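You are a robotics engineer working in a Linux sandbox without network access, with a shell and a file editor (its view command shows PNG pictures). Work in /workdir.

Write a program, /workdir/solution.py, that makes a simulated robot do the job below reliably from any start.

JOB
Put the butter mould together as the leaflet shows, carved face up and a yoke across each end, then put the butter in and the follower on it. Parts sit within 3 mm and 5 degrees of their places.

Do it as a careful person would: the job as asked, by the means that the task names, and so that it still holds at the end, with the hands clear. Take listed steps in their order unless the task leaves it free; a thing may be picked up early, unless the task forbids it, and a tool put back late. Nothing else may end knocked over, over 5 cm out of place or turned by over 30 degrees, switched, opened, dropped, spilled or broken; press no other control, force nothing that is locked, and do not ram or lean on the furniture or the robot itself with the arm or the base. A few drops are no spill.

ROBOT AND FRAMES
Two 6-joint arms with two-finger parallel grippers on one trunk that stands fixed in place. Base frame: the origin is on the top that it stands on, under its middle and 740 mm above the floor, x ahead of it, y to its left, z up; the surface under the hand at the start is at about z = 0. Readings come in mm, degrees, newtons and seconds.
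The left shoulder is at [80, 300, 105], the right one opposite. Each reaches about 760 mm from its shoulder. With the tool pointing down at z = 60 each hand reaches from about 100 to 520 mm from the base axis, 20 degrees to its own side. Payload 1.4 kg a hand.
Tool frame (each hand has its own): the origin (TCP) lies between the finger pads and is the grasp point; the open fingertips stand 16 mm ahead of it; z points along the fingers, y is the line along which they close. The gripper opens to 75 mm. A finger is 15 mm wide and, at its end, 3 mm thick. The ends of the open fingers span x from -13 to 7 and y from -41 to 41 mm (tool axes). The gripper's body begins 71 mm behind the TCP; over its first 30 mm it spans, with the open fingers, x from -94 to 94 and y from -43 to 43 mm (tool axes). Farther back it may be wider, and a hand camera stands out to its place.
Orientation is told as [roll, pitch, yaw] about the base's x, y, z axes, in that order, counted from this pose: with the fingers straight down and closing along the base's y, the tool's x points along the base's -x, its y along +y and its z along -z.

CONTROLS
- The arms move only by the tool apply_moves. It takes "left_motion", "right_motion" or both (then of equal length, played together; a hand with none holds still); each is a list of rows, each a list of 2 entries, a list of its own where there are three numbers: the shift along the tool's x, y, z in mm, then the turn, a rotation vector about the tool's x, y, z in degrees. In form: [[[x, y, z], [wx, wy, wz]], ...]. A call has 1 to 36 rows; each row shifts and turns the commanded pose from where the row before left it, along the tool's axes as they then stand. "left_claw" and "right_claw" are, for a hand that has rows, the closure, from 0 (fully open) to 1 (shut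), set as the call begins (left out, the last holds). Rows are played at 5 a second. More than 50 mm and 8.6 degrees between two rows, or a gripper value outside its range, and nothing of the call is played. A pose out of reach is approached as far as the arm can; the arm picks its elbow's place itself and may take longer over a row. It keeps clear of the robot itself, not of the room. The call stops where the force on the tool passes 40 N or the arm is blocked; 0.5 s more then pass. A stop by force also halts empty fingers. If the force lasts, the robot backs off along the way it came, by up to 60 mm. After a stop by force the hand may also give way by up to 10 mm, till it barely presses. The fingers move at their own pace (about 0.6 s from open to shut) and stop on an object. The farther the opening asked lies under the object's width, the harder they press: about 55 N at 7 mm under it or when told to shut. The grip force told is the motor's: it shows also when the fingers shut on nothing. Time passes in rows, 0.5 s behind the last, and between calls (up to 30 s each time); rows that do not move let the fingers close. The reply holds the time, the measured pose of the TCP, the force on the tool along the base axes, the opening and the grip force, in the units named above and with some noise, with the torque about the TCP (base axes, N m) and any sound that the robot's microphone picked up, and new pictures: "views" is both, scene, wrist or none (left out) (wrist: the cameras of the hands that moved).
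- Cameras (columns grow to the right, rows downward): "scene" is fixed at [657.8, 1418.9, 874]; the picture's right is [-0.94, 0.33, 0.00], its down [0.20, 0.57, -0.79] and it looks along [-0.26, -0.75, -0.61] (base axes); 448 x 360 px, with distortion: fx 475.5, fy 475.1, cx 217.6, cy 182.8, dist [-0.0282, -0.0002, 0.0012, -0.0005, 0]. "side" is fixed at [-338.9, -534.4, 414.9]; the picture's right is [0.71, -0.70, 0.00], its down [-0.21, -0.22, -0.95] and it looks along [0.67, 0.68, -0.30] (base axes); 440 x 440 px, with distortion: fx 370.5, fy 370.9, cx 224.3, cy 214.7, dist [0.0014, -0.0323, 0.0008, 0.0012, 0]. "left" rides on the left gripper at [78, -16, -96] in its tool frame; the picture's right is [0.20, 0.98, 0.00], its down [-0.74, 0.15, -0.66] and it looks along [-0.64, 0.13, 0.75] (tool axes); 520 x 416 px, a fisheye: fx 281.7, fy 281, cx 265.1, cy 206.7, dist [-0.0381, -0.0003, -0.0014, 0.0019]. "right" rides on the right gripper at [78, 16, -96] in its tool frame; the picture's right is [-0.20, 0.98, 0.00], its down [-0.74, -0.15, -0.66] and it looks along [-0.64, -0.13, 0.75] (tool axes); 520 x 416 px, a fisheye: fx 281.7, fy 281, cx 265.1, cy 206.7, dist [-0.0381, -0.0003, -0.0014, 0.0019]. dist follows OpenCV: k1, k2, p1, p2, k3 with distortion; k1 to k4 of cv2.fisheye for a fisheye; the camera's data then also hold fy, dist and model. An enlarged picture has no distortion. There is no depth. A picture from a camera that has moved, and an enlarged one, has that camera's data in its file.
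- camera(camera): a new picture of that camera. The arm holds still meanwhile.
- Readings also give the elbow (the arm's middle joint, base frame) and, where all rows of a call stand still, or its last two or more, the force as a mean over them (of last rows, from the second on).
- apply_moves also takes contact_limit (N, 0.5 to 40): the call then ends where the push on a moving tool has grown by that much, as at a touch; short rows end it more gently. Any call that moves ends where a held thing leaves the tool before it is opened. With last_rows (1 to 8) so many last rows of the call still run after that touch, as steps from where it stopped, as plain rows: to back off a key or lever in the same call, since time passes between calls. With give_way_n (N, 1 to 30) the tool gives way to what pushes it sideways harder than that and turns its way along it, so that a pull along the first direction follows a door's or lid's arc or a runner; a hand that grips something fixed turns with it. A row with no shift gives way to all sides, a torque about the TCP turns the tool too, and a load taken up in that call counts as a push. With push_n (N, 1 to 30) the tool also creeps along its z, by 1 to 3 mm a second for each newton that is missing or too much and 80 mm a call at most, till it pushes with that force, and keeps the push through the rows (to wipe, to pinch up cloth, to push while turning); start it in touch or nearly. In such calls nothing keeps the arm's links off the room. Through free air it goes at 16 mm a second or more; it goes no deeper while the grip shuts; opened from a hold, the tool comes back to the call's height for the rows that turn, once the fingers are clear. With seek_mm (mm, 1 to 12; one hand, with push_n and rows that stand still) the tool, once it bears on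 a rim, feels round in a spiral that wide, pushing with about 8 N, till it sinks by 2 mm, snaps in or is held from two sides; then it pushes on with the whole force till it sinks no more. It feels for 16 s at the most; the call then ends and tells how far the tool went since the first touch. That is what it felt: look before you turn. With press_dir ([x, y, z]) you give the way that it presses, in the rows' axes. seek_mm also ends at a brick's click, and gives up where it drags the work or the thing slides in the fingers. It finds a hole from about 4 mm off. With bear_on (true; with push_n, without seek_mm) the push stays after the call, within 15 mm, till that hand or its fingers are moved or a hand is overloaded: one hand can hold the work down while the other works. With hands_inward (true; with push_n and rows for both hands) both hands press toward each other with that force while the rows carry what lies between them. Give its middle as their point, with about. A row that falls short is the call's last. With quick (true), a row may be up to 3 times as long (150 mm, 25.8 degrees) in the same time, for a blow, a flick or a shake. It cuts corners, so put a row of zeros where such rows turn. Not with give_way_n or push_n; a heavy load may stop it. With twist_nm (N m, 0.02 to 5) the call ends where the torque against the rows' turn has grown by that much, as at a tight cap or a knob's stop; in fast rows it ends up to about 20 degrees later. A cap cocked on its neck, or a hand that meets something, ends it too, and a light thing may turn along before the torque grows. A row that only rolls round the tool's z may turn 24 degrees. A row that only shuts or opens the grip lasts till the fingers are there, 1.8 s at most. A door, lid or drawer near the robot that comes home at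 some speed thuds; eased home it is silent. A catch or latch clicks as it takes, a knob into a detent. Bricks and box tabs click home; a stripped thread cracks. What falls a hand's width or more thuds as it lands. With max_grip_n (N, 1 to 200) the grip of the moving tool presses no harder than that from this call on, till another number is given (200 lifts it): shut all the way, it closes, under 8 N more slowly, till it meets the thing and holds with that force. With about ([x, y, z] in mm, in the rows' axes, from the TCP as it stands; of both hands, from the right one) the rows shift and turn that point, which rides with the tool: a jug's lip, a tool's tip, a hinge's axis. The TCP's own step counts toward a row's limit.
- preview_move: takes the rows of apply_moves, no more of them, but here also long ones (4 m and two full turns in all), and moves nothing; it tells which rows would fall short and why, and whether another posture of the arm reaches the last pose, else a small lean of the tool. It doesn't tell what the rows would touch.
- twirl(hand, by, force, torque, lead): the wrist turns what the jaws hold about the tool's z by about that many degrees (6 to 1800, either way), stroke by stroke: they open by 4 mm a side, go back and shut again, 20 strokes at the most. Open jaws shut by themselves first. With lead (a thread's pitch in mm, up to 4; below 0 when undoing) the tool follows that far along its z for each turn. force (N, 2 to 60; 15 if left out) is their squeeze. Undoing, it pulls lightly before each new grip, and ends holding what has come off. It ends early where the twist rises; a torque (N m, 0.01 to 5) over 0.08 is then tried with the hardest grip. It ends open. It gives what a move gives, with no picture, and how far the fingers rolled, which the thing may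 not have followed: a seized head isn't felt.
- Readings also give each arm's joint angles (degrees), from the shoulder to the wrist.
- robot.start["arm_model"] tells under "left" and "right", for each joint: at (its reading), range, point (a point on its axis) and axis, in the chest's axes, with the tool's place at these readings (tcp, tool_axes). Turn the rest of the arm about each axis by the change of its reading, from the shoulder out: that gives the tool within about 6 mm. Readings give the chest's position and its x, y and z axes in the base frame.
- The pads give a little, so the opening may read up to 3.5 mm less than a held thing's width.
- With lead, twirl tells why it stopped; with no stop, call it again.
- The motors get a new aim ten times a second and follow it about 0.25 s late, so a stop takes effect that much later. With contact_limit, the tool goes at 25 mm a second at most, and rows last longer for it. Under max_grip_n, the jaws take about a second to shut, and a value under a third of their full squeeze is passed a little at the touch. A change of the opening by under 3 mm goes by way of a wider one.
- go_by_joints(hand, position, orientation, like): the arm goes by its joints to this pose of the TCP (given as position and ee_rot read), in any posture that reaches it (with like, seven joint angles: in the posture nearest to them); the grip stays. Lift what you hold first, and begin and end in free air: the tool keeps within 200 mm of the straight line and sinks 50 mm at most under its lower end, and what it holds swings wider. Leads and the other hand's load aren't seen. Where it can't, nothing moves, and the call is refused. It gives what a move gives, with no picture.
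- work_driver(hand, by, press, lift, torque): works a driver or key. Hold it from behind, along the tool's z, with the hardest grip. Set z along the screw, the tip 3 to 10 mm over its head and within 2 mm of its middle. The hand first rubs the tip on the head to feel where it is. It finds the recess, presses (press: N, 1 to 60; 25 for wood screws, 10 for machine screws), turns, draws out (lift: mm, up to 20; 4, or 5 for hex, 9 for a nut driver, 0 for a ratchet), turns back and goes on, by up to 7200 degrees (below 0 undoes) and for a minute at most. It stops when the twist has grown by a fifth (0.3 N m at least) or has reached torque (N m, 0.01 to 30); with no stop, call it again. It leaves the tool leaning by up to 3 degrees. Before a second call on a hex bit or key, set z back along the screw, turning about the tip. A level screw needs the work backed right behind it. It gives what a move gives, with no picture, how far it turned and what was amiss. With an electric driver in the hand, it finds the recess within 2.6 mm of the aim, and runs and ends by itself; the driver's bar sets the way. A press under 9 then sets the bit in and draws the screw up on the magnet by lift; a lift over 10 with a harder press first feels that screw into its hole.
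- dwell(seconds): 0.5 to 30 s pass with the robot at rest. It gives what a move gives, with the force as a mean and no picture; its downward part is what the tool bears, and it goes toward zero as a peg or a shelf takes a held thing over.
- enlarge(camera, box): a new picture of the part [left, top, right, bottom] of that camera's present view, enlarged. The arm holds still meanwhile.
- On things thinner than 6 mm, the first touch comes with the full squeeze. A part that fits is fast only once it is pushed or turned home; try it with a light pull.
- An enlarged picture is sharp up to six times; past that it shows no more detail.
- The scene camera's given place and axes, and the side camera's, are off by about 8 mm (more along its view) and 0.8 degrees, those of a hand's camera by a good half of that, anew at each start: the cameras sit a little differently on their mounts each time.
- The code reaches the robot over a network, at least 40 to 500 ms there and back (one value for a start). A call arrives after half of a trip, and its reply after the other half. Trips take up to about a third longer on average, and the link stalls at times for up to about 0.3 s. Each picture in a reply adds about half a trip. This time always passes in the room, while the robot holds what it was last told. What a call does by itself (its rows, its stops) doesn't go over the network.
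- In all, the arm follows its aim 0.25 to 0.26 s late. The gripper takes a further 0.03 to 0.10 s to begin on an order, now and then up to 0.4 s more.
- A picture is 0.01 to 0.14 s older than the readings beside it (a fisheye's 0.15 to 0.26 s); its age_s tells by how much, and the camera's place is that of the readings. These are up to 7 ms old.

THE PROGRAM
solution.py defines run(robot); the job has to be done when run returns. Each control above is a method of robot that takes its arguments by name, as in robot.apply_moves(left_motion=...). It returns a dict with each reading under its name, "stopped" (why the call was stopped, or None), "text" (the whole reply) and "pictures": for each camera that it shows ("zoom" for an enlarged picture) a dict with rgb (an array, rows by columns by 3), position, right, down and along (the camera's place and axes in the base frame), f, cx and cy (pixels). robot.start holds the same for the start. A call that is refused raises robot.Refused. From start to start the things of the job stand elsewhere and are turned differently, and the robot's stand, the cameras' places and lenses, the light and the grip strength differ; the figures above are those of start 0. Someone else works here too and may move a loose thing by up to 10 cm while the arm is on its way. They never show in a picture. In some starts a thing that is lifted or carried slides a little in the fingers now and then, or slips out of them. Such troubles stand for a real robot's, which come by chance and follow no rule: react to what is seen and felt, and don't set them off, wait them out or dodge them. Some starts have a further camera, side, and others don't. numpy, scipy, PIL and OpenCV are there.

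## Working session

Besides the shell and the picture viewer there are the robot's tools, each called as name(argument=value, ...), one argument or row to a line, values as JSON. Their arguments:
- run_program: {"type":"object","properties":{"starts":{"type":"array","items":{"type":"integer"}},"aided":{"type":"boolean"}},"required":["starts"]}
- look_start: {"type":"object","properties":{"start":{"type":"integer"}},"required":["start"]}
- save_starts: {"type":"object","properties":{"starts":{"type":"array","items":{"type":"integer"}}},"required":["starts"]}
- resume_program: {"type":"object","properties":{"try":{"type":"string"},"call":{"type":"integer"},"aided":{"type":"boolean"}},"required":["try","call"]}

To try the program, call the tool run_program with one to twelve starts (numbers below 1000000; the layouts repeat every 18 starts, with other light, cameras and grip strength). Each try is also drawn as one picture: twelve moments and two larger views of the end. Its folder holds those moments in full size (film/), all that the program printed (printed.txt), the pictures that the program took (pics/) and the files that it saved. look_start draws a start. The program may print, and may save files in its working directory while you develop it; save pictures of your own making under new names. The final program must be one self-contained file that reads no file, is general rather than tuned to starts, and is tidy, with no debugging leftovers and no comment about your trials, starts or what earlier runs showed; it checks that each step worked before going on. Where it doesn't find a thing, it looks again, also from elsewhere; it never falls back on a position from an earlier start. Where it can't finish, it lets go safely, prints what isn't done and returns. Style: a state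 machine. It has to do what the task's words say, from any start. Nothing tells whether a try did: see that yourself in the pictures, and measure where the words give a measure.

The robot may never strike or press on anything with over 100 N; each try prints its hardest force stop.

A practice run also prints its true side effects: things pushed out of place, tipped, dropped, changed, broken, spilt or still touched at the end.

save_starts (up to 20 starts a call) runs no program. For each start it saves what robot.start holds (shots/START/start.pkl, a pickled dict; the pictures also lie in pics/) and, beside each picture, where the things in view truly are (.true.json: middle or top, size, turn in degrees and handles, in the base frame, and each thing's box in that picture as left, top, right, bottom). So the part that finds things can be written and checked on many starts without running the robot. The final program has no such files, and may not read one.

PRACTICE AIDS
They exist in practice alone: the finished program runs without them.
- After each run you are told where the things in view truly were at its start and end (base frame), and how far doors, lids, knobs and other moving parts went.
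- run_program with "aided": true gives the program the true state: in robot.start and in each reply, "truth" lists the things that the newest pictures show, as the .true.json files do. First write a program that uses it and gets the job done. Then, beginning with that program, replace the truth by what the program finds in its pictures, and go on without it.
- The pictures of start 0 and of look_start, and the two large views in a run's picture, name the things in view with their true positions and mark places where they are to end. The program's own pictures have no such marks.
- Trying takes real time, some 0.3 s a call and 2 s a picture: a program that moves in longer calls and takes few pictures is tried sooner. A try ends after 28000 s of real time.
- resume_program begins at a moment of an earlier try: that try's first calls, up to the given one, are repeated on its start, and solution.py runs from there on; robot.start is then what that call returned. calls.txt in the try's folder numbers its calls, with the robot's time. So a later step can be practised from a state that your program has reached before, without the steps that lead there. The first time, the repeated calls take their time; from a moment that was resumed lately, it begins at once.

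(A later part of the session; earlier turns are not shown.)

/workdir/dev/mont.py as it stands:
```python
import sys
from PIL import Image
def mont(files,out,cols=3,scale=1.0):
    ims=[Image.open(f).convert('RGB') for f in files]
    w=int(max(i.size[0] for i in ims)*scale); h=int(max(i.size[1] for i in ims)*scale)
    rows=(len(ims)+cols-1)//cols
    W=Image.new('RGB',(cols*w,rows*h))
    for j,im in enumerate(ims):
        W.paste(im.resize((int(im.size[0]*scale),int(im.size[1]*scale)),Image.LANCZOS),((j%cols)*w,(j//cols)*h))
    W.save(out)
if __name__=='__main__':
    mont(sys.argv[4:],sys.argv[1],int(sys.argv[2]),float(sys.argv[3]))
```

```bash
cd /workdir; cat src/c_kinematics.py; cat dev/v0.py
```

```text
# ---------------------------------------------------------------- kinematics

DOWN = np.diag([-1.0, 1.0, -1.0])      # the tool's axes at roll = pitch = yaw = 0
JOINTS = [0, 1, 3, 4, 5, 6]            # the six of the seven listed joints that move


def tool_reading(reply, hand):
    angles = Rotation.from_euler("xyz", reply[hand + "_ee_rot"], degrees=True)
    return pose(reply[hand + "_position"], angles.as_matrix() @ DOWN)


class Kinematics:
    """One arm: a swivel, three parallel pitch joints, a wrist joint across them and a roll. Angles in degrees."""

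    def __init__(self, start, hand):
        model = start["arm_model"][hand]
        at, self.limits, axis = (np.array(model[key], float)[JOINTS] for key in ("at", "range", "axis"))
        point = np.array(model["point"])[JOINTS] + start["chest position"]
        outward = np.cross(axis[1], Z)
        self.signs = np.sign([axis[0, 2], axis[4] @ outward, axis[5, 2]])
        self.foot = np.r_[point[0, :2], point[1, 2]]
        self.shoulder = (point[1] - point[0]) @ outward
        self.upper, self.fore = np.linalg.norm(point[2:4] - point[1:3], axis=1)
        forearm = point[3] - point[2]
        self.crook = at[1] + at[2] - np.arctan2(forearm @ outward, forearm[2]) / DEG
        wrist = point[4] + axis[4] * ((point[5] - point[4]) @ axis[4])
        self.neck = np.linalg.norm(wrist - point[3])
        self.reach = np.array(model["tool_axes"]) @ (np.add(model["tcp"], start["chest position"]) - wrist)

    def chain(self, q):
        """The tool's pose, a point on each joint's axis, and the axes."""
        swivel = rot(Z * self.signs[0] * q[0] * DEG)
        links = [swivel @ rot(Y * a * DEG) for a in (q[1], q[1] + q[2] - self.crook, q[1] + q[2] + q[3] - 180)]
        across = links[2] @ rot(X * self.signs[1] * (q[4] - 90) * DEG)
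        R = across @ rot(Z * self.signs[2] * q[5] * DEG) @ DOWN
        steps = [self.foot, swivel[:, 0] * self.shoulder, links[0][:, 2] * self.upper, links[1][:, 2] * self.fore,
                 links[2][:, 2] * -self.neck, np.zeros(3)]
        points = np.cumsum(steps, axis=0)
        axes = [Z * self.signs[0], *[swivel[:, 1]] * 3, links[2][:, 0] * self.signs[1], across[:, 2] * self.signs[2]]
        return pose(points[5] + R @ self.reach, R), points, np.array(axes)

    def tool(self, q):
        return self.chain(q)[0]

    def jacobian(self, q):
        """The tool's twist for a degree of each joint."""
        T, points, axes = self.chain(q)
        return adjoint(inverse(T)) @ np.vstack([np.cross(points, axes).T, axes.T]) * DEG

    def solve(self, T):
        """Joint angles for one pose or an array of them, and the degrees left to the nearest limit."""
        R = T[..., :3, :3]
        wrist = T[..., :3, 3] - R @ self.reach - self.foot
        swivel = np.arctan2(wrist[..., 1], wrist[..., 0])
        c, s = np.cos(swivel)[..., None], np.sin(swivel)[..., None]
        M = R @ DOWN
        first, second = c * M[..., 0, :] + s * M[..., 1, :], c * M[..., 1, :] - s * M[..., 0, :]
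        pitch = np.arctan2(first[..., 2], M[..., 2, 2])
        across = -np.arcsin(np.clip(second[..., 2], -1, 1))
        roll = np.arctan2(second[..., 0], second[..., 1])
        out = np.hypot(wrist[..., 0], wrist[..., 1]) - self.shoulder + self.neck * np.sin(pitch)
        up = wrist[..., 2] + self.neck * np.cos(pitch)
        cosine = (out ** 2 + up ** 2 - self.upper ** 2 - self.fore ** 2) / (2 * self.upper * self.fore)
        bend = np.arccos(np.clip(cosine, -1, 1))
        lift = np.arctan2(out, up) - np.arctan2(self.fore * np.sin(bend), self.upper + self.fore * np.cos(bend))
        elbow = bend / DEG + self.crook
        q = np.stack([self.signs[0] * swivel / DEG, lift / DEG, elbow, 180 + (pitch - lift) / DEG - elbow,
                      90 + self.signs[1] * across / DEG, self.signs[2] * roll / DEG], axis=-1)
        room = np.minimum(q - self.limits[:, 0], self.limits[:, 1] - q).min(-1)
        stretch = np.where(cosine < 1, (bend / DEG - 15) / 2, -100 * cosine)
        return q, np.minimum(room, stretch)
import sys; sys.path[:0]=['/workdir/dev','/workdir/src']
from a_geometry import *
import pickle
np.set_printoptions(precision=2,suppress=True,linewidth=170)
class Cam:
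    def __init__(s,p):
        s.rgb=p['rgb']; s.f=np.array([p['f'],p.get('fy',p['f'])]); s.c=np.array([p['cx'],p['cy']]); s.model=p.get('model'); s.k=np.array(p.get('dist',[0]*5))
        R=np.column_stack([p['right'],p['down'],p['along']]); s.T=pose(p['position'],Rotation.from_matrix(R).as_matrix())
        im=cv2.GaussianBlur(s.rgb.astype(np.float32),(0,0),0.7); s.im=im
        s.gx=cv2.Sobel(im,cv2.CV_32F,1,0,ksize=3,scale=1/8); s.gy=cv2.Sobel(im,cv2.CV_32F,0,1,ksize=3,scale=1/8)
        b=cv2.GaussianBlur(im,(0,0),0.8)
        s.warm=(b[...,0]-b[...,2])/(b.sum(2)+20)
    def proj(s,P):
        if s.model=='fisheye':
            r=np.hypot(P[:,0],P[:,1])+1e-9; a=np.arctan2(r,P[:,2]); a2=a*a; k=s.k
            return P[:,:2]*(a*(1+a2*(k[0]+a2*(k[1]+a2*(k[2]+a2*k[3]))))/r)[:,None]*s.f+s.c
        u=P[:,:2]/np.maximum(P[:,2:],1e-3); r2=(u*u).sum(1)[:,None]; k=s.k
        x,y=u[:,:1],u[:,1:]
        u=u*(1+r2*(k[0]+r2*k[1]))+np.hstack([2*k[2]*x*y+k[3]*(r2+2*x*x),k[2]*(r2+2*y*y)+2*k[3]*x*y])
        return u*s.f+s.c
    def rays(s,uv):
        u=(np.array(uv,float)-s.c)/s.f
        if s.model=='fisheye':
            d=np.linalg.norm(u,axis=1)+1e-9; a=d.copy(); k=s.k
            for _ in range(8): a2=a*a; a=d/(1+a2*(k[0]+a2*(k[1]+a2*(k[2]+a2*k[3]))))
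            return np.column_stack([u*(np.sin(a)/d)[:,None],np.cos(a)])
        v=u.copy()
        for _ in range(5): v=v+u-(s.proj(np.column_stack([v,np.ones(len(v))]))-s.c)/s.f
        P=np.column_stack([v,np.ones(len(v))]); return P/np.linalg.norm(P,axis=1)[:,None]
def samples(cam,shape,T,others=(),mask=None):
    P=apply(T,shape.points); d=np.linalg.norm(P,axis=1); uv=cam.proj(P); h,w=cam.rgb.shape[:2]
    ok=(uv[:,0]>2)&(uv[:,0]<w-3)&(uv[:,1]>2)&(uv[:,1]<h-3)&(P[:,2]>0)
    if cam.model=='fisheye': ok&=np.linalg.norm(uv-cam.c,axis=1)<275
    i=np.flatnonzero(ok)
    if mask is not None: i=i[~mask[uv[i,1].astype(int),uv[i,0].astype(int)]]
    S=[(shape,T)]+list(others)
    dep,_=first_hits(S,P[i]/d[i,None]); i=i[dep>d[i]-0.6]
    P,uv,d=P[i],uv[i],d[i]
    t=cam.proj(P+0.1*shape.tangents[i]@T[:3,:3].T)-uv; t/=np.linalg.norm(t,axis=1)[:,None]+1e-12
    n=np.column_stack([-t[:,1],t[:,0]])
    G=np.column_stack([((cam.proj(P+0.01*T[:3,k])-uv)*n).sum(1)*100 for k in range(3)])
    J=np.hstack([G,np.cross(shape.points[i],G)])
    side=np.array([first_hits(S,cam.rays(uv+sg*1.5*n))[1] for sg in(-1,1)]).T
    return i,uv,n,J,side
def profiles(cam,uv,n,side,offs):
    x=(uv[:,:1]+n[:,:1]*offs).astype(np.float32); y=(uv[:,1:]+n[:,1:]*offs).astype(np.float32)
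    g=lambda im,dx=0,dy=0: cv2.remap(im,(x+dx).astype(np.float32),(y+dy).astype(np.float32),cv2.INTER_LINEAR,borderMode=cv2.BORDER_REPLICATE)
    gx=sum(g(cam.gx,-k*n[:,1:],k*n[:,:1]) for k in(-1.5,0,1.5))/3; gy=sum(g(cam.gy,-k*n[:,1:],k*n[:,:1]) for k in(-1.5,0,1.5))/3
    gn=np.linalg.norm(gx*n[:,0,None,None]+gy*n[:,1,None,None],axis=2); gt=np.linalg.norm(gy*n[:,0,None,None]-gx*n[:,1,None,None],axis=2)
    rel=np.maximum(gn-gt,0)/(g(cam.im).mean(2)+30)
    s=rel**2/(rel**2+0.04**2)
    sil=(side[:,0]<0).astype(int)-(side[:,1]<0)
    dw=(g(cam.warm,2.5*n[:,:1],2.5*n[:,1:])-g(cam.warm,-2.5*n[:,:1],-2.5*n[:,1:]))*sil[:,None]
    s=np.where(sil[:,None]!=0,s*np.clip(dw/0.12,0,1),s*0.6*np.clip(g(cam.warm)/0.05,0,1))
    return gn,s
rng=np.random.default_rng(0)
def fit(cam,shape,T,cov,others=(),mask=None,search=True):
    T0=T.copy(); Pi=np.linalg.inv(cov)
    if search:
      for rnd in range(2):
        i,uv,n,J,side=samples(cam,shape,T,others,mask)
        if len(i)<15: return None
        k=rng.permutation(len(i))[:250]; uv,n,J,side=uv[k],n[k],J[k],side[k]
        R=int(min(70,3*np.sqrt(np.einsum('ij,jk,ik->i',J,cov,J).max())+3)); offs=np.arange(-R,R+1.)
        gn,s=profiles(cam,uv,n,side,offs)
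        m=np.zeros(6); C=cov/(1+8*rnd); rows=np.arange(len(k)); d0=to_twist(inverse(T0)@T)
        for it in range(9):
            wd=np.sqrt(np.einsum('ij,jk,ik->i',J,C,J).mean())*0.35
            sb=cv2.GaussianBlur(maximum_filter1d(s,2*int(wd/2)+1,axis=1),(0,1),max(wd*0.7,0.4))
            D=rng.multivariate_normal(m,C,1500)
            sc=sb[rows,np.clip(np.rint(D@J.T)+R,0,2*R).astype(int)].mean(1)*100-0.25*np.einsum('ij,jk,ik->i',D+d0,Pi,D+d0)
            E=D[np.argsort(-sc)[:60]]; m=E.mean(0); C=np.cov(E.T)*1.2+0.1*C
        T=T@from_twist(m)
    for sig in(2.5,1.5,1.0):
        i,uv,n,J,side=samples(cam,shape,T,others,mask)
        if len(i)<15: return None
        offs=np.arange(-6,6.1,0.5); gn,s=profiles(cam,uv,n,side,offs)
        a,b,c=gn[:,:-2],gn[:,1:-1],gn[:,2:]
        pk=(b>a)&(b>=c); pos=offs[1:-1]+0.5*np.clip(0.5*(a-c)/(a-2*b+c-1e-6),-.5,.5); w0=pk*s[:,1:-1]
        d=np.zeros(6); d0=to_twist(inverse(T0)@T)
        for it in range(5):
            r=pos-(J@d)[:,None]; W=w0*np.exp(-0.5*(r/sig)**2); j=W.argmax(1); ar=np.arange(len(j)); w=W[ar,j]; y=pos[ar,j]
            H=(J.T*w)@J/2; d=np.linalg.solve(H+Pi,J.T@(w*y)/2-Pi@d0)
        T=T@from_twist(d)
    res=y-J@d
    return dict(T=T,H=H,q=(w>0.2).mean(),n=len(i),rms=np.sqrt((w*res**2).sum()/w.sum()),i=i,res=res,w=w,J=J,uv=uv,side=side)
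def overlay(cam,items,scale=2,mask=None,gain=1.4):
    im=cv2.resize(np.clip(cam.rgb*gain,0,255).astype(np.uint8),None,fx=scale,fy=scale,interpolation=cv2.INTER_CUBIC)
    for k,(sh,T) in enumerate(items):
        i,uv,n,J,side=samples(cam,sh,T,[x for j,x in enumerate(items) if j!=k],mask)
        for p in uv:
            x,y=((p+0.5)*scale-0.5).round().astype(int); im[y,x]=(0,255,0)
    return im
def tile(ims,out,cols=2):
    h=max(i.shape[0] for i in ims); w=max(i.shape[1] for i in ims); rows=-(-len(ims)//cols)
    W=np.zeros((rows*h,cols*w,3),np.uint8)
    for k,i in enumerate(ims): W[k//cols*h:k//cols*h+i.shape[0],k%cols*w:k%cols*w+i.shape[1]]=i
    cv2.imwrite(out,W[...,::-1])
def base_shape(gl=90.7,g0=24.7,g1=38.0,gd=12,rl=30.7,rw=13.2,rd=6):
    p=[box((-115,115),(-65,65),(0,22-gd))]
    z=(22-gd,22)
    p+=mirrored(box((-115,115),(g1,65),z),Y)+mirrored(box((gl,115),(-g1,g1),z),X)+mirrored(box((-gl,gl),(rw,g0),z),Y)+mirrored(box((rl,gl),(-rw,rw),z),X)+[box((-rl,rl),(-rw,rw),(22-gd,22-rd))]
    return Shape(p,'wood')
def edge_offsets(shape,fits,minw=15):
    """per straight edge (folded by symmetry): offsets across it"""
    acc={}
    for f in fits:
        for i,res,w,J in zip(f['i'],f['res'],f['w'],f['J']):
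            p=shape.points[i]; t=shape.tangents[i]; ax=np.abs(t).argmax()
            if abs(t[ax])<0.999: continue
            o=[a for a in range(3) if a!=ax]; sg=np.array([np.sign(p[0]) or 1,np.sign(p[1]) or 1,1.])
            if not getattr(shape,'fold_y',True): sg[1]=1
            key=('xyz'[ax],)+tuple((p*sg)[o].round(1)); g=(J[:3]*sg)[o]
            a=acc.setdefault(key,[np.zeros((2,2)),np.zeros(2),0,0]); a[0]+=w*np.outer(g,g); a[1]+=w*g*res; a[2]+=w; a[3]+=1
    for k in sorted(acc):
        H,b,w,n=acc[k]
        if w>minw: C=np.linalg.inv(H+np.eye(2)*2); print(k[0],np.array(k[1:]),'off',C@b,'sd',2*np.sqrt(np.diag(C)),'w %.2f n %d'%(w/n,n))
```

```bash
cd /workdir; cat dev/fit2.py; cat dev/watch.py; cat dev/exp2.py; cat dev/layouts.py; cat dev/armfit.py
```

```text
from v0 import *
import c_kin
def side(n0=66.5,n1=82,nd=7,d0=49.6,d1=61,dd=4.7):
    H=67
    p=[box((-d0,d0),(-6,6),(0,H))]
    p+=mirrored(box((d0,d1),(-6+dd,6),(0,H)),X)+mirrored(box((d1,n0),(-6,6),(0,H)),X)+mirrored(box((n0,n1),(-6,6),(0,H-nd)),X)+mirrored(box((n1,90),(-6,6),(0,H)),X)
    return p
def endb(sh=56,tw=20,r=10):
    o=[(tw,sh)]+[(tw-r+r*np.cos(a),72-r+r*np.sin(a)) for a in np.radians([0,30,60,90])]
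    o+=[(-x,z) for x,z in o]
    return [box((-29.5,29.5),(-5,5),(0,sh)),np.array([(x,y,z) for y in(-5,5) for x,z in o])]
def holder(l,w,c,s):
    return [box((-l,l),(-w,w),(0,8)),box((-l,l),(-c+s,c-s),(8,22))]+mirrored(box((-l,l),(c+s,w),(8,22)),Y)
def pair(p,c): return [apply(flat(0,c,8,0),a) for a in p]+[apply(flat(0,-c,8,180),a) for a in p]
S={'side board holder':(Shape(holder(70,52,32,6.7)+pair(side(),32),'w'),0),
   'end board holder':(Shape(holder(25,50,30,5.7)+pair(endb(),30),'w'),90),
   'dark yoke':(Shape([box((-51,51),(-7,7),(15,32))]+mirrored(box((38.5,51),(-7,7),(0,15)),X),'w'),90),
   'follower with a knob':(Shape([box((-49,49),(-24.5,24.5),(0,12))],'w',[drum(14,(26,42)),drum(11,(12,26))]),0),
   'carved print block':(Shape([box((-49,49),(-24.5,24.5),(5,19)),box((-30,30),(-12.5,12.5),(0,5))],'w'),0),
   'block of cold butter':(Shape([box((-48,48),(-23.5,23.5),(0,36))],'w'),0)}
OFF={'left':[-0.1,1.0,-1.2,2.5,2.8,-0.1],'right':[0.7,-1.2,1.7,-2.1,-1.05,-1.2]}
res={k:[] for k in S}; ims={k:[] for k in S}
for run,h in(('006_start2','left'),('006_start8','right')):
    log=pickle.load(open(f'/workdir/runs/{run}/log.pkl','rb')); st=log[0][2]; K=c_kin.Kinematics(st,h)
    names=[l.split(' '+h)[0][5:] for l in open(f'/workdir/runs/{run}/printed.txt') if l.startswith('view')]
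    ks=[k for k,l in enumerate(log) if l[0]=='enlarge']
    for nm,k in zip(names,ks):
        r=log[k-1][2]; raw=Cam(r['pictures'][h]); zm=Cam(log[k][2]['pictures']['zoom'])
        Tr=c_kin.tool_reading(r,h); q=K.solve(Tr)[0]; C=K.tool(q+OFF[h])@inverse(Tr)@raw.T
        sh,dy=S[nm]; best=None
        for t in st['truth']:
            if t['name']!=nm: continue
            T=inverse(C)@flat(*t['centre'][:2],0,t['yaw']+dy)
            if best is None or np.linalg.norm(T[:3,3])<np.linalg.norm(best[:3,3]): best=T
        f=max((fit(raw,sh,best,spread(6,1.8)) for _ in range(2)),key=lambda f:f['q'] if f else 0)
        if f is None: continue
        g=fit(zm,sh,inverse(zm.T)@raw.T@f['T'],spread(1.5,0.7))
        print(nm,'q %.2f %.2f'%(f['q'],g['q']),'zoom f %.0f'%zm.f[0],to_twist(inverse(best)@f['T'])*[1,1,1,57,57,57],to_twist(inverse(raw.T@f['T'])@zm.T@g['T'])*[1,1,1,57,57,57]) if '-v' in sys.argv else 0
        res[nm]+= [x for x in(f,g) if x['q']>0.4]; ims[nm].append(overlay(zm,[(sh,g['T'])],scale=1,gain=1.3))
for nm in S:
    if nm in sys.argv or '-a' in sys.argv: print(nm,len(res[nm])); edge_offsets(S[nm][0],res[nm],12)
L=list(ims.values())
tile([L[0][i] for i in(0,2,3)]+[L[1][i] for i in(0,1,3)]+[L[2][2],L[3][0],L[4][0]],'/workdir/dev/m1.png',3)

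# ---- development only: watchdog and call log
def _guard(robot, body, limit):
    import threading, ctypes, pickle, time, traceback
    tid = threading.get_ident()
    def fire():
        ctypes.pythonapi.PyThreadState_SetAsyncExc(ctypes.c_ulong(tid), ctypes.py_object(KeyboardInterrupt))
    timers = [threading.Timer(limit + 5 * k, fire) for k in range(4)]
    for t in timers:
        t.daemon = True
        t.start()
    log = [('start', {}, robot.start)]
    class Spy:
        start = robot.start
        Refused = robot.Refused
        def __getattr__(self, name):
            def f(**k):
                r = getattr(robot, name)(**k)
                log.append((name, k, r))
                return r
            return f
    t0 = time.time(); c0 = time.process_time()
    try:
        body(Spy())
    except KeyboardInterrupt:
        print('WATCHDOG'); traceback.print_exc()
    finally:
        for t in timers:
            t.cancel()
        pickle.dump(log, open('log.pkl', 'wb'))
        print('real %.0f s cpu %.0f s calls %d pics %d' % (time.time() - t0, time.process_time() - c0, len(log), sum(len(l[2].get('pictures') or {}) for l in log)))

HP=np.array([(x,y,16) for x in(-13,7) for y in(-45,45)]+[(x,y,-71) for x in(-94,94) for y in(-94,94)]+[(110,y,-80) for y in(-40,40)]+[(-100,0,-200)],float)
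def body(robot):
    import os
    st=robot.start; print(os.getcwd())
    K={h:Kinematics(st,h) for h in HANDS}
    q={h:K[h].solve(tool_reading(st,h))[0] for h in HANDS}; home=dict(q)
    cmd={h:tool_reading(st,h) for h in HANDS}
    th=st['truth']; get=lambda n:[t for t in th if t['name']==n]
    tall=[np.array(t['centre'][:2]) for t in th if 'holder' in t['name']]
    def rows(h,Ts):
        rr=[]
        for B in Ts:
            w=to_twist(inverse(cmd[h])@B); rr.append([w[:3].tolist(),(w[3:]/DEG).tolist()]); cmd[h]=B
        return rr
    def play(h,rr,views=None,**k):
        for i in range(0,len(rr),36):
            r=robot.apply_moves(**{h+'_motion':rr[i:i+36]},**(dict(views=views) if views and i+36>=len(rr) else {}),**k)
        return r
    ZR=[[0,0,0],[0,0,0]]
    def goq(h,q1,views=None,**k):
        n=1
        for n in range(1,70):
            Ts=[K[h].tool(q[h]+(q1-q[h])*u) for u in np.linspace(0,1,n+1)]
            W=np.array([to_twist(inverse(A)@B) for A,B in zip(Ts,Ts[1:])])
            if np.linalg.norm(W[:,:3],axis=1).max()<45 and np.linalg.norm(W[:,3:],axis=1).max()<8*DEG: break
        q[h]=q1
        return play(h,rows(h,Ts[1:])+[ZR]*2,views,**k)
    def safe(T):
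        P=apply(T,HP); near=np.min([np.linalg.norm(P[:,:2]-c,axis=1) for c in tall],0)<150
        return (P[:,2]>np.where(near,103,62)).all() and (P[:,0]<545+0.4*P[:,2]).all()
    def path(h,a,b): return all(safe(K[h].tool(a+(b-a)*u)) for u in np.linspace(0.1,1,10))
    rng=np.random.default_rng(1)
    def project(p,P):
        v=(P-p['position'])@np.column_stack([p['right'],p['down'],p['along']]); r=np.hypot(v[:,0],v[:,1]); a=np.arctan2(r,v[:,2])
        return v[:,:2]*((a*(1-0.038*a*a)/r) if p.get('model')=='fisheye' else 1/v[:,2])[:,None]*p['f']+[p['cx'],p['cy']]
    def zoom(cam,p,P,pad):
        uv=project(p,P); H,W=p['rgb'].shape[:2]
        b=[max(0,uv[:,0].min()-pad),max(0,uv[:,1].min()-pad),min(W,uv[:,0].max()+pad),min(H,uv[:,1].max()+pad)]
        try: robot.enlarge(camera=cam,box=[int(v) for v in b])
        except robot.Refused as e: print('refused',e)
    def views(h,t,n,d,zc):
        c=np.r_[t['centre'][:2],zc]; C=[]
        for k in range(1500):
            T=pose(rotation=rot(np.r_[rng.uniform(-45,45,2),0]*DEG)@rot(Z*rng.uniform(-3.2,3.2))@DOWN)
            T[:3,3]=c-T[:3,:3]@np.array([78-d*.33,0,-96+d*.944])
            qq,room=K[h].solve(T)
            if room>3 and safe(T): v=apply(T,[78,0,-96])-c; C.append((qq,v/np.linalg.norm(v)))
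        used=[]
        for k in range(n):
            C.sort(key=lambda e:max([e[1]@u for u in used]+[-1])+0.0003*np.abs(e[0]-q[h]).sum()+abs(e[1][2]-0.7)*.3)
            for qq,v in C[:40]:
                mid=(q[h]+qq)/2+[0,-10,-5,-10,0,0]
                if path(h,q[h],qq): pass
                elif path(h,q[h],mid) and path(h,mid,qq): goq(h,mid)
                else: continue
                used.append(v); r=goq(h,qq,'wrist'); s=np.array(t['size'])/2
                if t['name'].endswith('holder'): s[2]=40
                zoom(h,r['pictures'][h],apply(flat(*c[:2],s[2],t['yaw']),box((-s[0],s[0]),(-s[1],s[1]),(-s[2],s[2]))),14)
                print('view',t['name'],h,v.round(2),r['stopped'],[k for k in r if 'reach' in k]); break
    bx=get('mould base')[0]['centre']
    for h in HANDS: goq(h,q[h]+[0,-6,0,0,0,0])
    if abs(bx[0]-318)<2:
        views('left',get('side board holder')[0],6,215,45); views('left',get('follower with a knob')[0],4,185,15)
        views('left',get('carved print block')[0],4,185,10)
    elif abs(bx[0]-282)<2:
        views('right',get('end board holder')[0],6,200,45); views('right',get('dark yoke')[0],3,185,15); views('right',get('dark yoke')[1],2,185,15)
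        views('right',get('block of cold butter')[0],3,185,18)
    elif abs(bx[0]-263)<2:
        sc=st['pictures']['scene']
        h='left'; tcp=np.array([300,20,270.]); v=apply(pose(tcp),[0,0,0])-sc['position']; v/=np.linalg.norm(v)
        z=np.cross(v,Z); z/=np.linalg.norm(z)
        for roll in(0,90,-90):
            Ts=[pose(tcp,np.column_stack([s*v,np.cross(z,s*v),z]))@turn(Z,roll) for s in(1,-1)]
            qq,room=max((K[h].solve(T) for T in Ts),key=lambda e:e[1]); print('finger',roll,qq.round(0),room)
            if room<1: continue
            r=goq(h,qq,'both',left_claw=0.5)
            zoom('scene',r['pictures']['scene'],apply(K[h].tool(qq),box((-20,20),(-50,50),(-75,20))),5)
            zoom('scene',r['pictures']['scene'],apply(K[h].tool(qq),box((-100,110),(-90,90),(-250,20))),5)
        goq(h,home[h]+[0,-6,0,0,0,0])
        for h in HANDS:
            qq,_=K[h].solve(pose((260,{'left':540,'right':-480}[h],150),rot(Y*-15*DEG)@DOWN)); goq(h,qq)
            for c in(0,0.3,0.6,0.8,1.0):
                r=play(h,[ZR]*5,'wrist',**{h+'_claw':c}); print(h,c,r[h+'_grip_width'],r[h+'_grip_force'])
            play(h,[ZR]*3,**{h+'_claw':0})
    else:
        h='left'
        for tgt in((140,250,20,0),(150,150,20,90),(100,0,60,0),(140,430,20,90),(140,430,20,-30)):
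            T=pose(tgt[:3],rot(Z*tgt[3]*DEG)@DOWN); w=to_twist(inverse(cmd[h])@T)
            r=robot.preview_move(left_motion=[[w[:3].tolist(),(w[3:]/DEG).tolist()]]); print(tgt,K[h].solve(T),{k:v for k,v in r.items() if k!='pictures'})
        for p in((250,60,110),(330,90,125)):
            T=pose(p,rot(Y*-8*DEG)@rot(Z*-20*DEG)@DOWN); goq(h,K[h].solve(raised(T,30))[0]); r=play(h,rows(h,[raised(T,z) for z in(20,10,5,0)]))
            for k in range(7):
                G=flat(*rng.uniform(-2.5,2.5,2),0,0)@T@turn(Z,rng.uniform(-1,1)); o=[]
                for it in range(4):
                    r=play(h,rows(h,[cmd[h]@inverse(tool_reading(r,h))@G])); M=tool_reading(r,h)
                    o.append('%s %s'%((M[:3,3]-G[:3,3]).round(1),(to_twist(M@inverse(G))[3:]/DEG).round(1)))
                r=play(h,rows(h,[raised(cmd[h],-2.5*j) for j in(1,2,3,4)])); M2=tool_reading(r,h)
                print(' | '.join(o),'down',(M2[:3,3]-M[:3,3]).round(1),(to_twist(M2@inverse(M))[3:]/DEG).round(1))
                r=play(h,rows(h,[raised(cmd[h],20),raised(cmd[h],15),raised(cmd[h],10)]))
            q[h]=K[h].solve(cmd[h])[0]
        lf=get('leaflet')[0]; T=pose((400,lf['centre'][1]-60,190),rot(Y*-25*DEG)@DOWN); r=goq(h,K[h].solve(T)[0],'wrist')
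        robot.enlarge(camera=h,box=[140,0,420,200])
def run(robot):
    _guard(robot,body,420)
import json,glob,pickle,numpy as np
for s in range(18):
    th={}
    for f in glob.glob(f'shots/{s}/pics/*.true.json'):
        for t in json.load(open(f))['things']:
            th[(t['name'],tuple(t['centre']))]=t
    st=pickle.load(open(f'shots/{s}/start.pkl','rb'))
    print('== start',s, list(st['pictures']), 'scene',st['pictures']['scene']['position'], st['pictures']['scene']['rgb'].shape, 'L',st['left_position'],'R',st['right_position'],'chest',st['chest position'])
    for k in sorted(th):
        t=th[k]; print('   ',t['name'].ljust(24),t['centre'],t['size'],t['yaw'],t['tilt'], {k:v for k,v in t.items() if k not in('name','centre','size','yaw','tilt','box','foot_top_z')} or '')
from v0 import *
import kin0
from scipy.optimize import least_squares
F=pickle.load(open('fit1.pkl','rb'))
def grav(K,q):
    T,P,A,Fr=K.frames(q)
    # lumped masses: upper arm, forearm, wrist, hand
    ms=[(1,1.4,(P[1]+P[2])/2),(2,1.0,(P[2]+P[3])/2),(3,0.45,P[3]),(4,0.4,P[4]),(5,0.8,apply(T,[-40,0,-110]))]
    return np.array([sum(m*9.81*np.cross(c-P[i],[0,0,-1.])@A[i] for j,m,c in ms if j>=i) for i in range(6)])/1000
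for run in('005_start2','005_start20'):
    log=pickle.load(open(f'/workdir/runs/{run}/log.pkl','rb')); st=log[0][2]
    for h in HANDS:
        K=kin0.Kin(st,h); fs=[f for f in F if f['run']==run and f['h']==h and f['q']>0.55]
        D=[]
        for f in fs:
            r=f['read']; q=np.array(r[h+'_joint angles'])[kin0.IDX]; T=kin0.rpy(r[h+'_position'],r[h+'_ee_rot'])
            k=f['k']-1
            qp=np.array(log[k][2][h+'_joint angles'])[kin0.IDX]
            _,P,A,_=K.frames(q); Ci=inverse(f['Cr'])
            J=adjoint(Ci)@np.vstack([np.cross(P,A).T,A.T])*DEG
            D.append((q,J,f['Cr'],f['C'],grav(K,q),np.sign(q-qp),inverse(T)@f['Cr'],to_twist(inverse(T)@K.fk(q))))
        if run=='005_start2': print('mount sd',np.std([d[6][:3,3] for d in D],0),'fk err',np.std([d[7] for d in D],0)*[1,1,1,57,57,57],np.mean([d[7] for d in D],0)*[1,1,1,57,57,57])
        for name,use in(('offs',(0,0)),('+grav',(1,0)),('+back',(0,1)),('both',(1,1))):
            def res(x,raw=False):
                o=[]
                for q,J,Cr,C,g,s,_,_ in D:
                    dq=x[:6]+use[0]*x[15:21]*g+use[1]*x[21:27]*s
                    Cp=flat(x[12],x[13],0,0)@flat(318,41,0,x[14])@flat(-318,-41,0,0)@Cr@from_twist(J@dq)@from_twist(np.r_[x[6:9],x[9:12]*DEG])
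                    e=to_twist(inverse(C)@Cp); o.append(np.r_[e[:3],e[3:]/DEG])
                o=np.array(o)
                if raw: return o
                return np.r_[(o/[1,1,1,.25,.25,.25]).ravel(),x[:6]/3,x[6:9]/4,x[9:12]/.5,x[12:15]/.3,x[15:21]/2,x[21:27]/1]
            x=least_squares(res,np.zeros(27)).x
            print(run[4:],h,name,'rms',res(x,1).std(0),'off',x[:6],'mount',x[6:12]); 
            if name=='both': print('     grav',x[15:21],'back',x[21:27],'base',x[12:15])
```

```bash
cd /workdir/dev; OMP_NUM_THREADS=1 timeout 400 python3 fit2.py -a
```

```text
side board holder 12
x [25.3 22. ] off [-0.16 -0.74] sd [0.1  0.21] w 0.31 n 1488
x [26.  8.] off [0.09 0.89] sd [0.14 0.54] w 0.49 n 256
x [26. 68.] off [ 0.1  -0.16] sd [0.09 0.22] w 0.39 n 428
x [26. 75.] off [0.13 0.14] sd [0.04 0.07] w 0.49 n 1961
x [30.7 75. ] off [0.35 0.14] sd [0.1  0.19] w 0.38 n 336
x [38.  8.] off [-0.21  0.42] sd [0.25 0.67] w 0.53 n 77
x [38. 68.] off [-0.21 -0.13] sd [0.08 0.18] w 0.49 n 342
x [38. 75.] off [-0.01  0.02] sd [0.03 0.06] w 0.75 n 2268
x [38.7  8. ] off [-0.31 -0.  ] sd [0.13 1.41] w 0.51 n 185
x [38.7 22. ] off [-0.22 -0.34] sd [0.11 0.36] w 0.29 n 744
x [52.  0.] off [-0.09  0.06] sd [0.09 0.28] w 0.84 n 540
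x [52. 22.] off [ 0.09 -0.36] sd [0.04 0.15] w 0.72 n 1106
y [49.6 75. ] off [0.06 0.13] sd [0.13 0.2 ] w 0.54 n 144
y [61. 75.] off [-0.24  0.12] sd [0.14 0.23] w 0.46 n 144
y [66.5 68. ] off [-0.   -0.33] sd [0.27 0.45] w 0.19 n 140
y [66.5 75. ] off [0.14 0.08] sd [0.08 0.14] w 0.45 n 384
y [70.  0.] off [-0.01  0.31] sd [0.1  0.28] w 0.75 n 272
y [70. 22.] off [ 0.1  -0.19] sd [0.07 0.13] w 0.58 n 708
y [82. 68.] off [ 0.08 -0.53] sd [0.28 0.36] w 0.26 n 195
y [82. 75.] off [-0.16  0.09] sd [0.08 0.15] w 0.43 n 362
y [90.  8.] off [0.07 0.35] sd [0.16 0.47] w 0.66 n 55
y [90. 75.] off [0.12 0.05] sd [0.07 0.14] w 0.56 n 341
z [49.6 26. ] off [-0.01  0.21] sd [0.08 0.06] w 0.43 n 1278
z [49.6 30.7] off [-0.3   0.42] sd [0.24 0.33] w 0.14 n 360
z [61. 26.] off [-0.15  0.25] sd [0.08 0.06] w 0.43 n 1220
z [61.  30.7] off [-0.23  0.44] sd [0.35 0.21] w 0.22 n 573
z [66.5 26. ] off [-0.04  0.02] sd [0.18 0.15] w 0.31 n 200
z [66.5 38. ] off [ 0.03 -0.07] sd [0.16 0.16] w 0.48 n 130
z [70.  25.3] off [-0.25 -0.12] sd [0.24 0.33] w 0.38 n 108
z [70.  38.7] off [-0.22 -0.19] sd [0.25 0.29] w 0.38 n 79
z [70. 52.] off [ 0.07 -0.05] sd [0.2 0.1] w 0.73 n 182
z [82. 26.] off [-0.13  0.25] sd [0.2  0.17] w 0.29 n 200
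z [82. 38.] off [ 0.02 -0.11] sd [0.24 0.17] w 0.61 n 146
z [90. 26.] off [-0.06  0.17] sd [0.05 0.05] w 0.70 n 1414
z [90. 38.] off [ 0.04 -0.03] sd [0.05 0.05] w 0.79 n 803
end board holder 12
x [24.3 22. ] off [-0.13  0.32] sd [0.25 0.34] w 0.23 n 405
x [25. 64.] off [ 0.11 -0.09] sd [0.09 0.12] w 0.43 n 256
x [25. 80.] off [0.22 0.09] sd [0.09 0.09] w 0.51 n 312
x [35. 64.] off [ 0.03 -0.08] sd [0.09 0.12] w 0.42 n 234
x [35. 80.] off [-0.02  0.03] sd [0.08 0.1 ] w 0.46 n 312
x [35.7 22. ] off [-0.35 -0.33] sd [0.31 0.55] w 0.22 n 330
x [50.  0.] off [0.19 0.17] sd [0.17 0.41] w 0.79 n 320
x [50. 22.] off [ 0.13 -0.21] sd [0.07 0.17] w 0.40 n 426
y [15.  78.7] off [0.31 0.23] sd [0.3  0.28] w 0.08 n 288
y [18.7 75. ] off [0.03 0.13] sd [0.16 0.47] w 0.24 n 216
y [25.  0.] off [-0.02  0.09] sd [0.12 0.22] w 0.78 n 419
y [25. 22.] off [ 0.04 -0.35] sd [0.06 0.1 ] w 0.49 n 585
y [29.5  8. ] off [-0.24 -0.28] sd [0.22 0.47] w 0.60 n 96
y [29.5 64. ] off [ 0.03 -0.12] sd [0.08 0.16] w 0.43 n 259
z [20. 25.] off [-0.25  0.02] sd [0.28 0.21] w 0.19 n 144
z [20. 35.] off [-0.13 -0.23] sd [0.34 0.24] w 0.12 n 128
z [25.  24.3] off [-0.31  0.32] sd [0.26 0.32] w 0.25 n 98
z [25.  35.7] off [-0.16 -0.17] sd [0.22 0.51] w 0.30 n 72
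z [25. 50.] off [-0.01 -0.1 ] sd [0.07 0.08] w 0.73 n 374
z [29.5 25. ] off [-0.05  0.17] sd [0.04 0.06] w 0.63 n 1149
z [29.5 35. ] off [-0.09 -0.08] sd [0.04 0.06] w 0.68 n 1082
dark yoke 6
x [7. 0.] off [-0.19 -0.03] sd [0.27 0.41] w 0.50 n 84
x [ 7. 15.] off [-0.06  0.04] sd [0.11 0.16] w 0.73 n 312
x [ 7. 32.] off [-0.1  -0.06] sd [0.03 0.05] w 0.72 n 816
y [38.5  0. ] off [0.09 0.25] sd [0.35 0.94] w 0.44 n 44
y [51. 32.] off [0.04 0.34] sd [0.1  0.23] w 0.65 n 96
z [38.5  7. ] off [-0.12  0.02] sd [0.17 0.14] w 0.44 n 108
z [51.  7.] off [ 0.06 -0.03] sd [0.08 0.11] w 0.63 n 270
follower with a knob 8
x [24.5  0. ] off [-0.06 -0.34] sd [0.06 0.18] w 0.90 n 512
x [24.5 12. ] off [-0.05  0.07] sd [0.03 0.07] w 0.72 n 895
y [49.  0.] off [-0.13 -0.73] sd [0.1  0.39] w 0.82 n 192
y [49. 12.] off [0.01 0.12] sd [0.05 0.1 ] w 0.74 n 512
z [49.  24.5] off [-0.17 -0.25] sd [0.12 0.13] w 0.45 n 166
carved print block 8
x [24.5  5. ] off [ 0.02 -0.08] sd [0.7  0.67] w 0.91 n 512
x [24.5 19. ] off [-0.26  0.18] sd [0.06 0.04] w 0.64 n 1024
y [49.  5.] off [-0.05  0.22] sd [0.05 1.39] w 0.88 n 128
y [49. 19.] off [ 0.06 -0.17] sd [0.04 0.14] w 0.70 n 512
z [49.  24.5] off [-0.03  0.06] sd [0.06 0.22] w 0.80 n 164
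block of cold butter 6
x [23.5  0. ] off [-0.01 -0.12] sd [0.11 0.92] w 0.91 n 378
x [23.5 36. ] off [-0.05 -0.1 ] sd [0.06 0.16] w 0.50 n 768
y [48. 36.] off [0.03 0.24] sd [0.08 0.26] w 0.77 n 372
z [48.  23.5] off [ 0.04 -0.43] sd [0.12 0.12] w 0.45 n 288
```

```bash
cd /workdir; timeout 60 python3 dev/layouts.py | head -60; cat shots/0/pics/*scene*.true.json | head -c 2500; ls start0 start0/pics
```

```text
== start 0 ['scene', 'right', 'left', 'side'] scene [ 657.8 1418.9  874. ] (360, 448, 3) L [399.3, 296.4, 131.1] R [399.7, -296.6, 131.0] chest [0.1, -0.1, 105.1]
    block of cold butter     [154.0, -6.0, 18.0] [96.0, 47.0, 36.0] -11.0 0 
    carved print block       [60.0, 544.0, 10.0] [98.0, 49.0, 19.0] -54.0 0 
    chives jar               [733.0, -185.0, 55.0] [72.0, 72.0, 110.0] -102.0 0 
    dairy salt jar           [745.0, -285.0, 55.0] [72.0, 72.0, 110.0] -82.0 0 
    dark yoke                [371.0, 162.0, 16.0] [14.0, 102.0, 32.0] 62.0 0 
    dark yoke                [472.0, 84.0, 16.0] [14.0, 102.0, 32.0] 28.0 0 
    end board                [182.0, 156.0, 44.0] [10.0, 59.0, 72.0] -78.0 0 
    end board                [195.0, 97.0, 44.0] [10.0, 59.0, 72.0] -78.0 0 
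    end board holder         [189.0, 126.0, 11.0] [100.0, 50.0, 22.0] -78.0 0 
    follower with a knob     [350.0, 807.0, 21.0] [98.0, 49.0, 42.0] 77.0 0 
    leaflet                  [670.0, 227.0, 133.0] [420.0, 193.0, 265.0] -84.0 0 
    marble slab              [315.0, 5.0, 5.0] [80.0, 130.0, 10.0] -90.0 0 
    mould base               [360.0, 342.0, 11.0] [230.0, 130.0, 22.0] 41.0 0 
    side board               [367.0, 588.0, 42.0] [180.0, 12.0, 67.0] 103.0 0 
    side board               [429.0, 602.0, 42.0] [180.0, 12.0, 67.0] -77.0 0 
    side board holder        [398.0, 595.0, 11.0] [140.0, 104.0, 22.0] -77.0 0 
== start 1 ['scene', 'right', 'left', 'side'] scene [ 718.2 -292.1  886.7] (360, 448, 3) L [399.7, 296.4, 130.7] R [399.7, -296.8, 130.9] chest [0.0, 0.2, 105.0]
    block of cold butter     [143.0, -172.0, 18.0] [96.0, 47.0, 36.0] 20.0 0 
    carved print block       [250.0, 466.0, 10.0] [98.0, 49.0, 19.0] 16.0 0 
    chives jar               [733.0, -385.0, 55.0] [72.0, 72.0, 110.0] -102.0 0 
    dairy salt jar           [745.0, -485.0, 55.0] [72.0, 72.0, 110.0] -82.0 0 
    dark yoke                [422.0, -204.0, 16.0] [14.0, 102.0, 32.0] -157.0 0 
    dark yoke                [445.0, -62.0, 16.0] [14.0, 102.0, 32.0] 105.0 0 
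    end board                [291.0, -55.0, 44.0] [10.0, 59.0, 72.0] -130.0 0 
    end board                [329.0, -9.0, 44.0] [10.0, 59.0, 72.0] -130.0 0 
    end board holder         [310.0, -32.0, 11.0] [100.0, 50.0, 22.0] -130.0 0 
    follower with a knob     [187.0, 242.0, 21.0] [98.0, 49.0, 42.0] 6.0 0 
    leaflet                  [688.0, 138.0, 133.0] [420.0, 193.0, 265.0] -86.0 0 
    marble slab              [315.0, -195.0, 5.0] [80.0, 130.0, 10.0] -90.0 0 
    mould base               [401.0, 169.0, 11.0] [230.0, 130.0, 22.0] -40.0 0 
    side board               [427.0, 402.0, 42.0] [180.0, 12.0, 67.0] 112.0 0 
    side board               [486.0, 426.0, 42.0] [180.0, 12.0, 67.0] -68.0 0 
    side board holder        [456.0, 414.0, 11.0] [140.0, 104.0, 22.0] -68.0 0 
== start 2 ['scene', 'right', 'left', 'side'] scene [ -69.8 -282.3  888.1] (360, 448, 3) L [399.4, 296.5, 117.9] R [399.6, -296.9, 130.6] chest [-0.0, -0.1, 105.0]
    block of cold butter     [452.0, -158.0, 18.0] [96.0, 47.0, 36.0] 10.0 0 
    carved print block       [178.0, 243.0, 10.0] [98.0, 49.0, 19.0] -14.0 0 
    dark yoke                [354.0, -155.0, 16.0] [14.0, 102.0, 32.0] 6.0 0 
    dark yoke                [451.0, 133.0, 16.0] [14.0, 102.0, 32.0] 178.0 0 
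    end board                [232.0, -195.0, 44.0] [10.0, 59.0, 72.0] -102.0 0 
    end board                [244.0, -136.0, 44.0] [10.0, 59.0, 72.0] -102.0 0 
    end board holder         [238.0, -166.0, 11.0] [100.0, 50.0, 22.0] -102.0 0 
    follower with a knob     [396.0, 496.0, 21.0] [98.0, 49.0, 42.0] 11.0 0 
    leaflet                  [658.0, 10.0, 133.0] [420.0, 193.0, 265.0] -87.0 0 
    marble slab              [315.0, -295.0, 5.0] [80.0, 130.0, 10.0] -90.0 0 
    mould base               [318.0, 41.0, 11.0] [230.0, 130.0, 22.0] 107.0 0 
    side board               [381.0, 284.0, 42.0] [180.0, 12.0, 67.0] 115.0 0 
    side board               [439.0, 311.0, 42.0] [180.0, 12.0, 67.0] -65.0 0 
    side board holder        [410.0, 297.0, 11.0] [140.0, 104.0, 22.0] -65.0 0 
== start 3 ['scene', 'right', 'left', 'side'] scene [-249.9 -372.9  813.4] (360, 448, 3) L [157.2, 536.8, 133.3] R [399.2, -297.2, 130.7] chest [-0.1, 0.1, 105.1]
    block of cold butter     [393.0, -49.0, 23.0] [96.0, 47.0, 36.0] 91.0 7 
    carved print block       [418.0, 327.0, 10.0] [98.0, 49.0, 19.0] -31.0 0 
    chives jar               [733.0, -185.0, 55.0] [72.0, 72.0, 110.0] -102.0 0 
    dairy salt jar           [745.0, -285.0, 55.0] [72.0, 72.0, 110.0] -82.0 0 
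    dark yoke                [180.0, 221.0, 16.0] [14.0, 102.0, 32.0] 165.0 0 
    dark yoke                [403.0, 400.0, 16.0] [14.0, 102.0, 32.0] 93.0 0 
    end board                [359.0, 238.0, 44.0] [10.0, 59.0, 72.0] -72.0 0 
    end board                [378.0, 181.0, 44.0] [10.0, 59.0, 72.0] -72.0 0 
    end board holder         [369.0, 209.0, 11.0] [100.0, 50.0, 22.0] -72.0 0 
    follower with a knob     [450.0, 753.0, 21.0] [98.0, 49.0, 42.0] -42.0 0 
{"time_s": 0.0, "things": [{"name": "mould base", "centre": [360.0, 342.0, 11.0], "size": [230.0, 130.0, 22.0], "yaw": 41.0, "tilt": 0, "foot_top_z": [0.0, 22.0], "box": [146, 156, 225, 217]}, {"name": "carved print block", "centre": [60.0, 544.0, 10.0], "size": [98.0, 49.0, 19.0], "yaw": -54.0, "tilt": 0, "foot_top_z": [0.0, 19.0], "box": [292, 192, 331, 216]}, {"name": "side board", "centre": [429.0, 602.0, 42.0], "size": [180.0, 12.0, 67.0], "yaw": -77.0, "tilt": 0, "foot_top_z": [8.0, 75.0], "box": [170, 211, 213, 275]}, {"name": "end board", "centre": [195.0, 97.0, 44.0], "size": [10.0, 59.0, 72.0], "yaw": -78.0, "tilt": 0, "foot_top_z": [8.0, 80.0], "box": [205, 114, 221, 137]}, {"name": "dark yoke", "centre": [472.0, 84.0, 16.0], "size": [14.0, 102.0, 32.0], "yaw": 28.0, "tilt": 0, "foot_top_z": [0.0, 32.0], "box": [120, 134, 144, 155]}, {"name": "side board", "centre": [367.0, 588.0, 42.0], "size": [180.0, 12.0, 67.0], "yaw": 103.0, "tilt": 0, "foot_top_z": [8.0, 75.0], "box": [192, 202, 235, 264]}, {"name": "end board", "centre": [182.0, 156.0, 44.0], "size": [10.0, 59.0, 72.0], "yaw": -78.0, "tilt": 0, "foot_top_z": [8.0, 80.0], "box": [214, 122, 231, 145]}, {"name": "dark yoke", "centre": [371.0, 162.0, 16.0], "size": [14.0, 102.0, 32.0], "yaw": 62.0, "tilt": 0, "foot_top_z": [0.0, 32.0], "box": [152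, 146, 184, 158]}, {"name": "block of cold butter", "centre": [154.0, -6.0, 18.0], "size": [96.0, 47.0, 36.0], "yaw": -11.0, "tilt": 0, "foot_top_z": [0.0, 36.0], "box": [200, 107, 229, 123]}, {"name": "follower with a knob", "centre": [350.0, 807.0, 21.0], "size": [98.0, 49.0, 42.0], "yaw": 77.0, "tilt": 0, "foot_top_z": [0.0, 42.0], "box": [239, 285, 268, 326]}, {"name": "leaflet", "centre": [670.0, 227.0, 133.0], "size": [420.0, 193.0, 265.0], "yaw": -84.0, "tilt": 0, "foot_top_z": [0.0, 265.0], "box": [25, 80, 129, 242]}, {"name": "end board holder", "centre": [189.0, 126.0, 11.0], "size": [100.0, 50.0, 22.0], "yaw": -78.0, "tilt": 0, "foot_top_z": [0.0, 22.0], "box": [204, 130, 232, 148]}, {"name": "side board holder", "centre": [398.0, 595.0, 11.0], "size": [140.0, 104.0, 22.0], "yaw": -77.0, "tilt": 0, "foot_top_z": [0.0, 22.0], "box": [170, 223, 228, 274]}, {"name": "marble slab", "centre": [315.0, 5.0, 5.0], "size": [80.0, 130.0, 10.0], "yaw": -90.0, "tilt": 0, "foot_top_z": [0.0, 10.0], "box": [171, 118, 193, 134]}, {"name": "dairy salt jar", "centre": [745.0, -285.0, 55.0], "size": [72.0, 72.0, 110.0], "yaw": -82.0, "tilt": 0, "foot_top_z"start0:
pics

start0/pics:
000_left.json
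000_left.png
000_right.json
000_right.png
000_scene.json
000_scene.png
000_side.json
000_side.pngTraceback (most recent call last):
  File "/workdir/dev/layouts.py", line 10, in <module>
    t=th[k]; print('   ',t['name'].ljust(24),t['centre'],t['size'],t['yaw'],t['tilt'], {k:v for k,v in t.items() if k not in('name','centre','size','yaw','tilt','box','foot_top_z')} or '')
             ~~~~~^^^^^^^^^^^^^^^^^^^^^^^^^^^^^^^^^^^^^^^^^^^^^^^^^^^^^^^^^^^^^^^^^^^^^^^^^^^^^^^^^^^^^^^^^^^^^^^^^^^^^^^^^^^^^^^^^^^^^^^^^^^^^^^^^^^^^^^^^^^^^^^^^^^^^^^^^^^^^^^^^^^^^^^^^^
BrokenPipeError: [Errno 32] Broken pipe
```

```bash
cd /workdir; cat > dev/topview.py <<'E'
import json,glob,pickle,numpy as np,cv2
ims=[]
for s in range(18):
    th={}
    for f in glob.glob(f'/workdir/shots/{s}/pics/*.true.json'):
        for t in json.load(open(f))['things']: th[(t['name'],tuple(t['centre']))]=t
    k=0.28; im=np.full((270,430,3),255,np.uint8)
    P=lambda x,y:(int((900-y)*k),int((800-x)*k))
    for ay in(300,-300):
        cv2.circle(im,P(60,ay),int(470*k),(200,200,200),1); cv2.circle(im,P(60,ay),int(50*k),(0,0,0),-1)
    col={'block':(0,200,255),'carved':(0,0,255),'dark':(0,0,90),'end':(0,160,0),'follower':(255,0,255),'leaflet':(150,150,150),'marble':(200,200,100),'mould':(255,0,0),'side':(0,120,200)}
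    for t in th.values():
        a=np.radians(t['yaw']); c,sn=np.cos(a),np.sin(a); w,h=t['size'][0]/2,t['size'][1]/2
        pts=np.array([P(t['centre'][0]+c*u-sn*v,t['centre'][1]+sn*u+c*v) for u,v in((w,h),(-w,h),(-w,-h),(w,-h))])
        cv2.polylines(im,[pts],True,col.get(t['name'].split()[0],(100,100,100)),1,cv2.LINE_AA)
    cv2.putText(im,str(s),(5,20),0,0.7,(0,0,0),2); cv2.rectangle(im,(0,0),(429,269),(0,0,0),1)
    ims.append(im)
cv2.imwrite('/workdir/dev/m1.png',np.vstack([np.hstack(ims[i:i+4]) if i<16 else np.hstack(ims[16:]+[ims[0]*0+255]*2) for i in range(0,18,4)]))
E
timeout 60 python3 dev/topview.py; python3 dev/mont.py dev/m2.png 2 1.3 start0/pics/000_left.png start0/pics/000_right.png start0/pics/000_scene.png start0/pics/000_side.png
```

```text
(no output)
```

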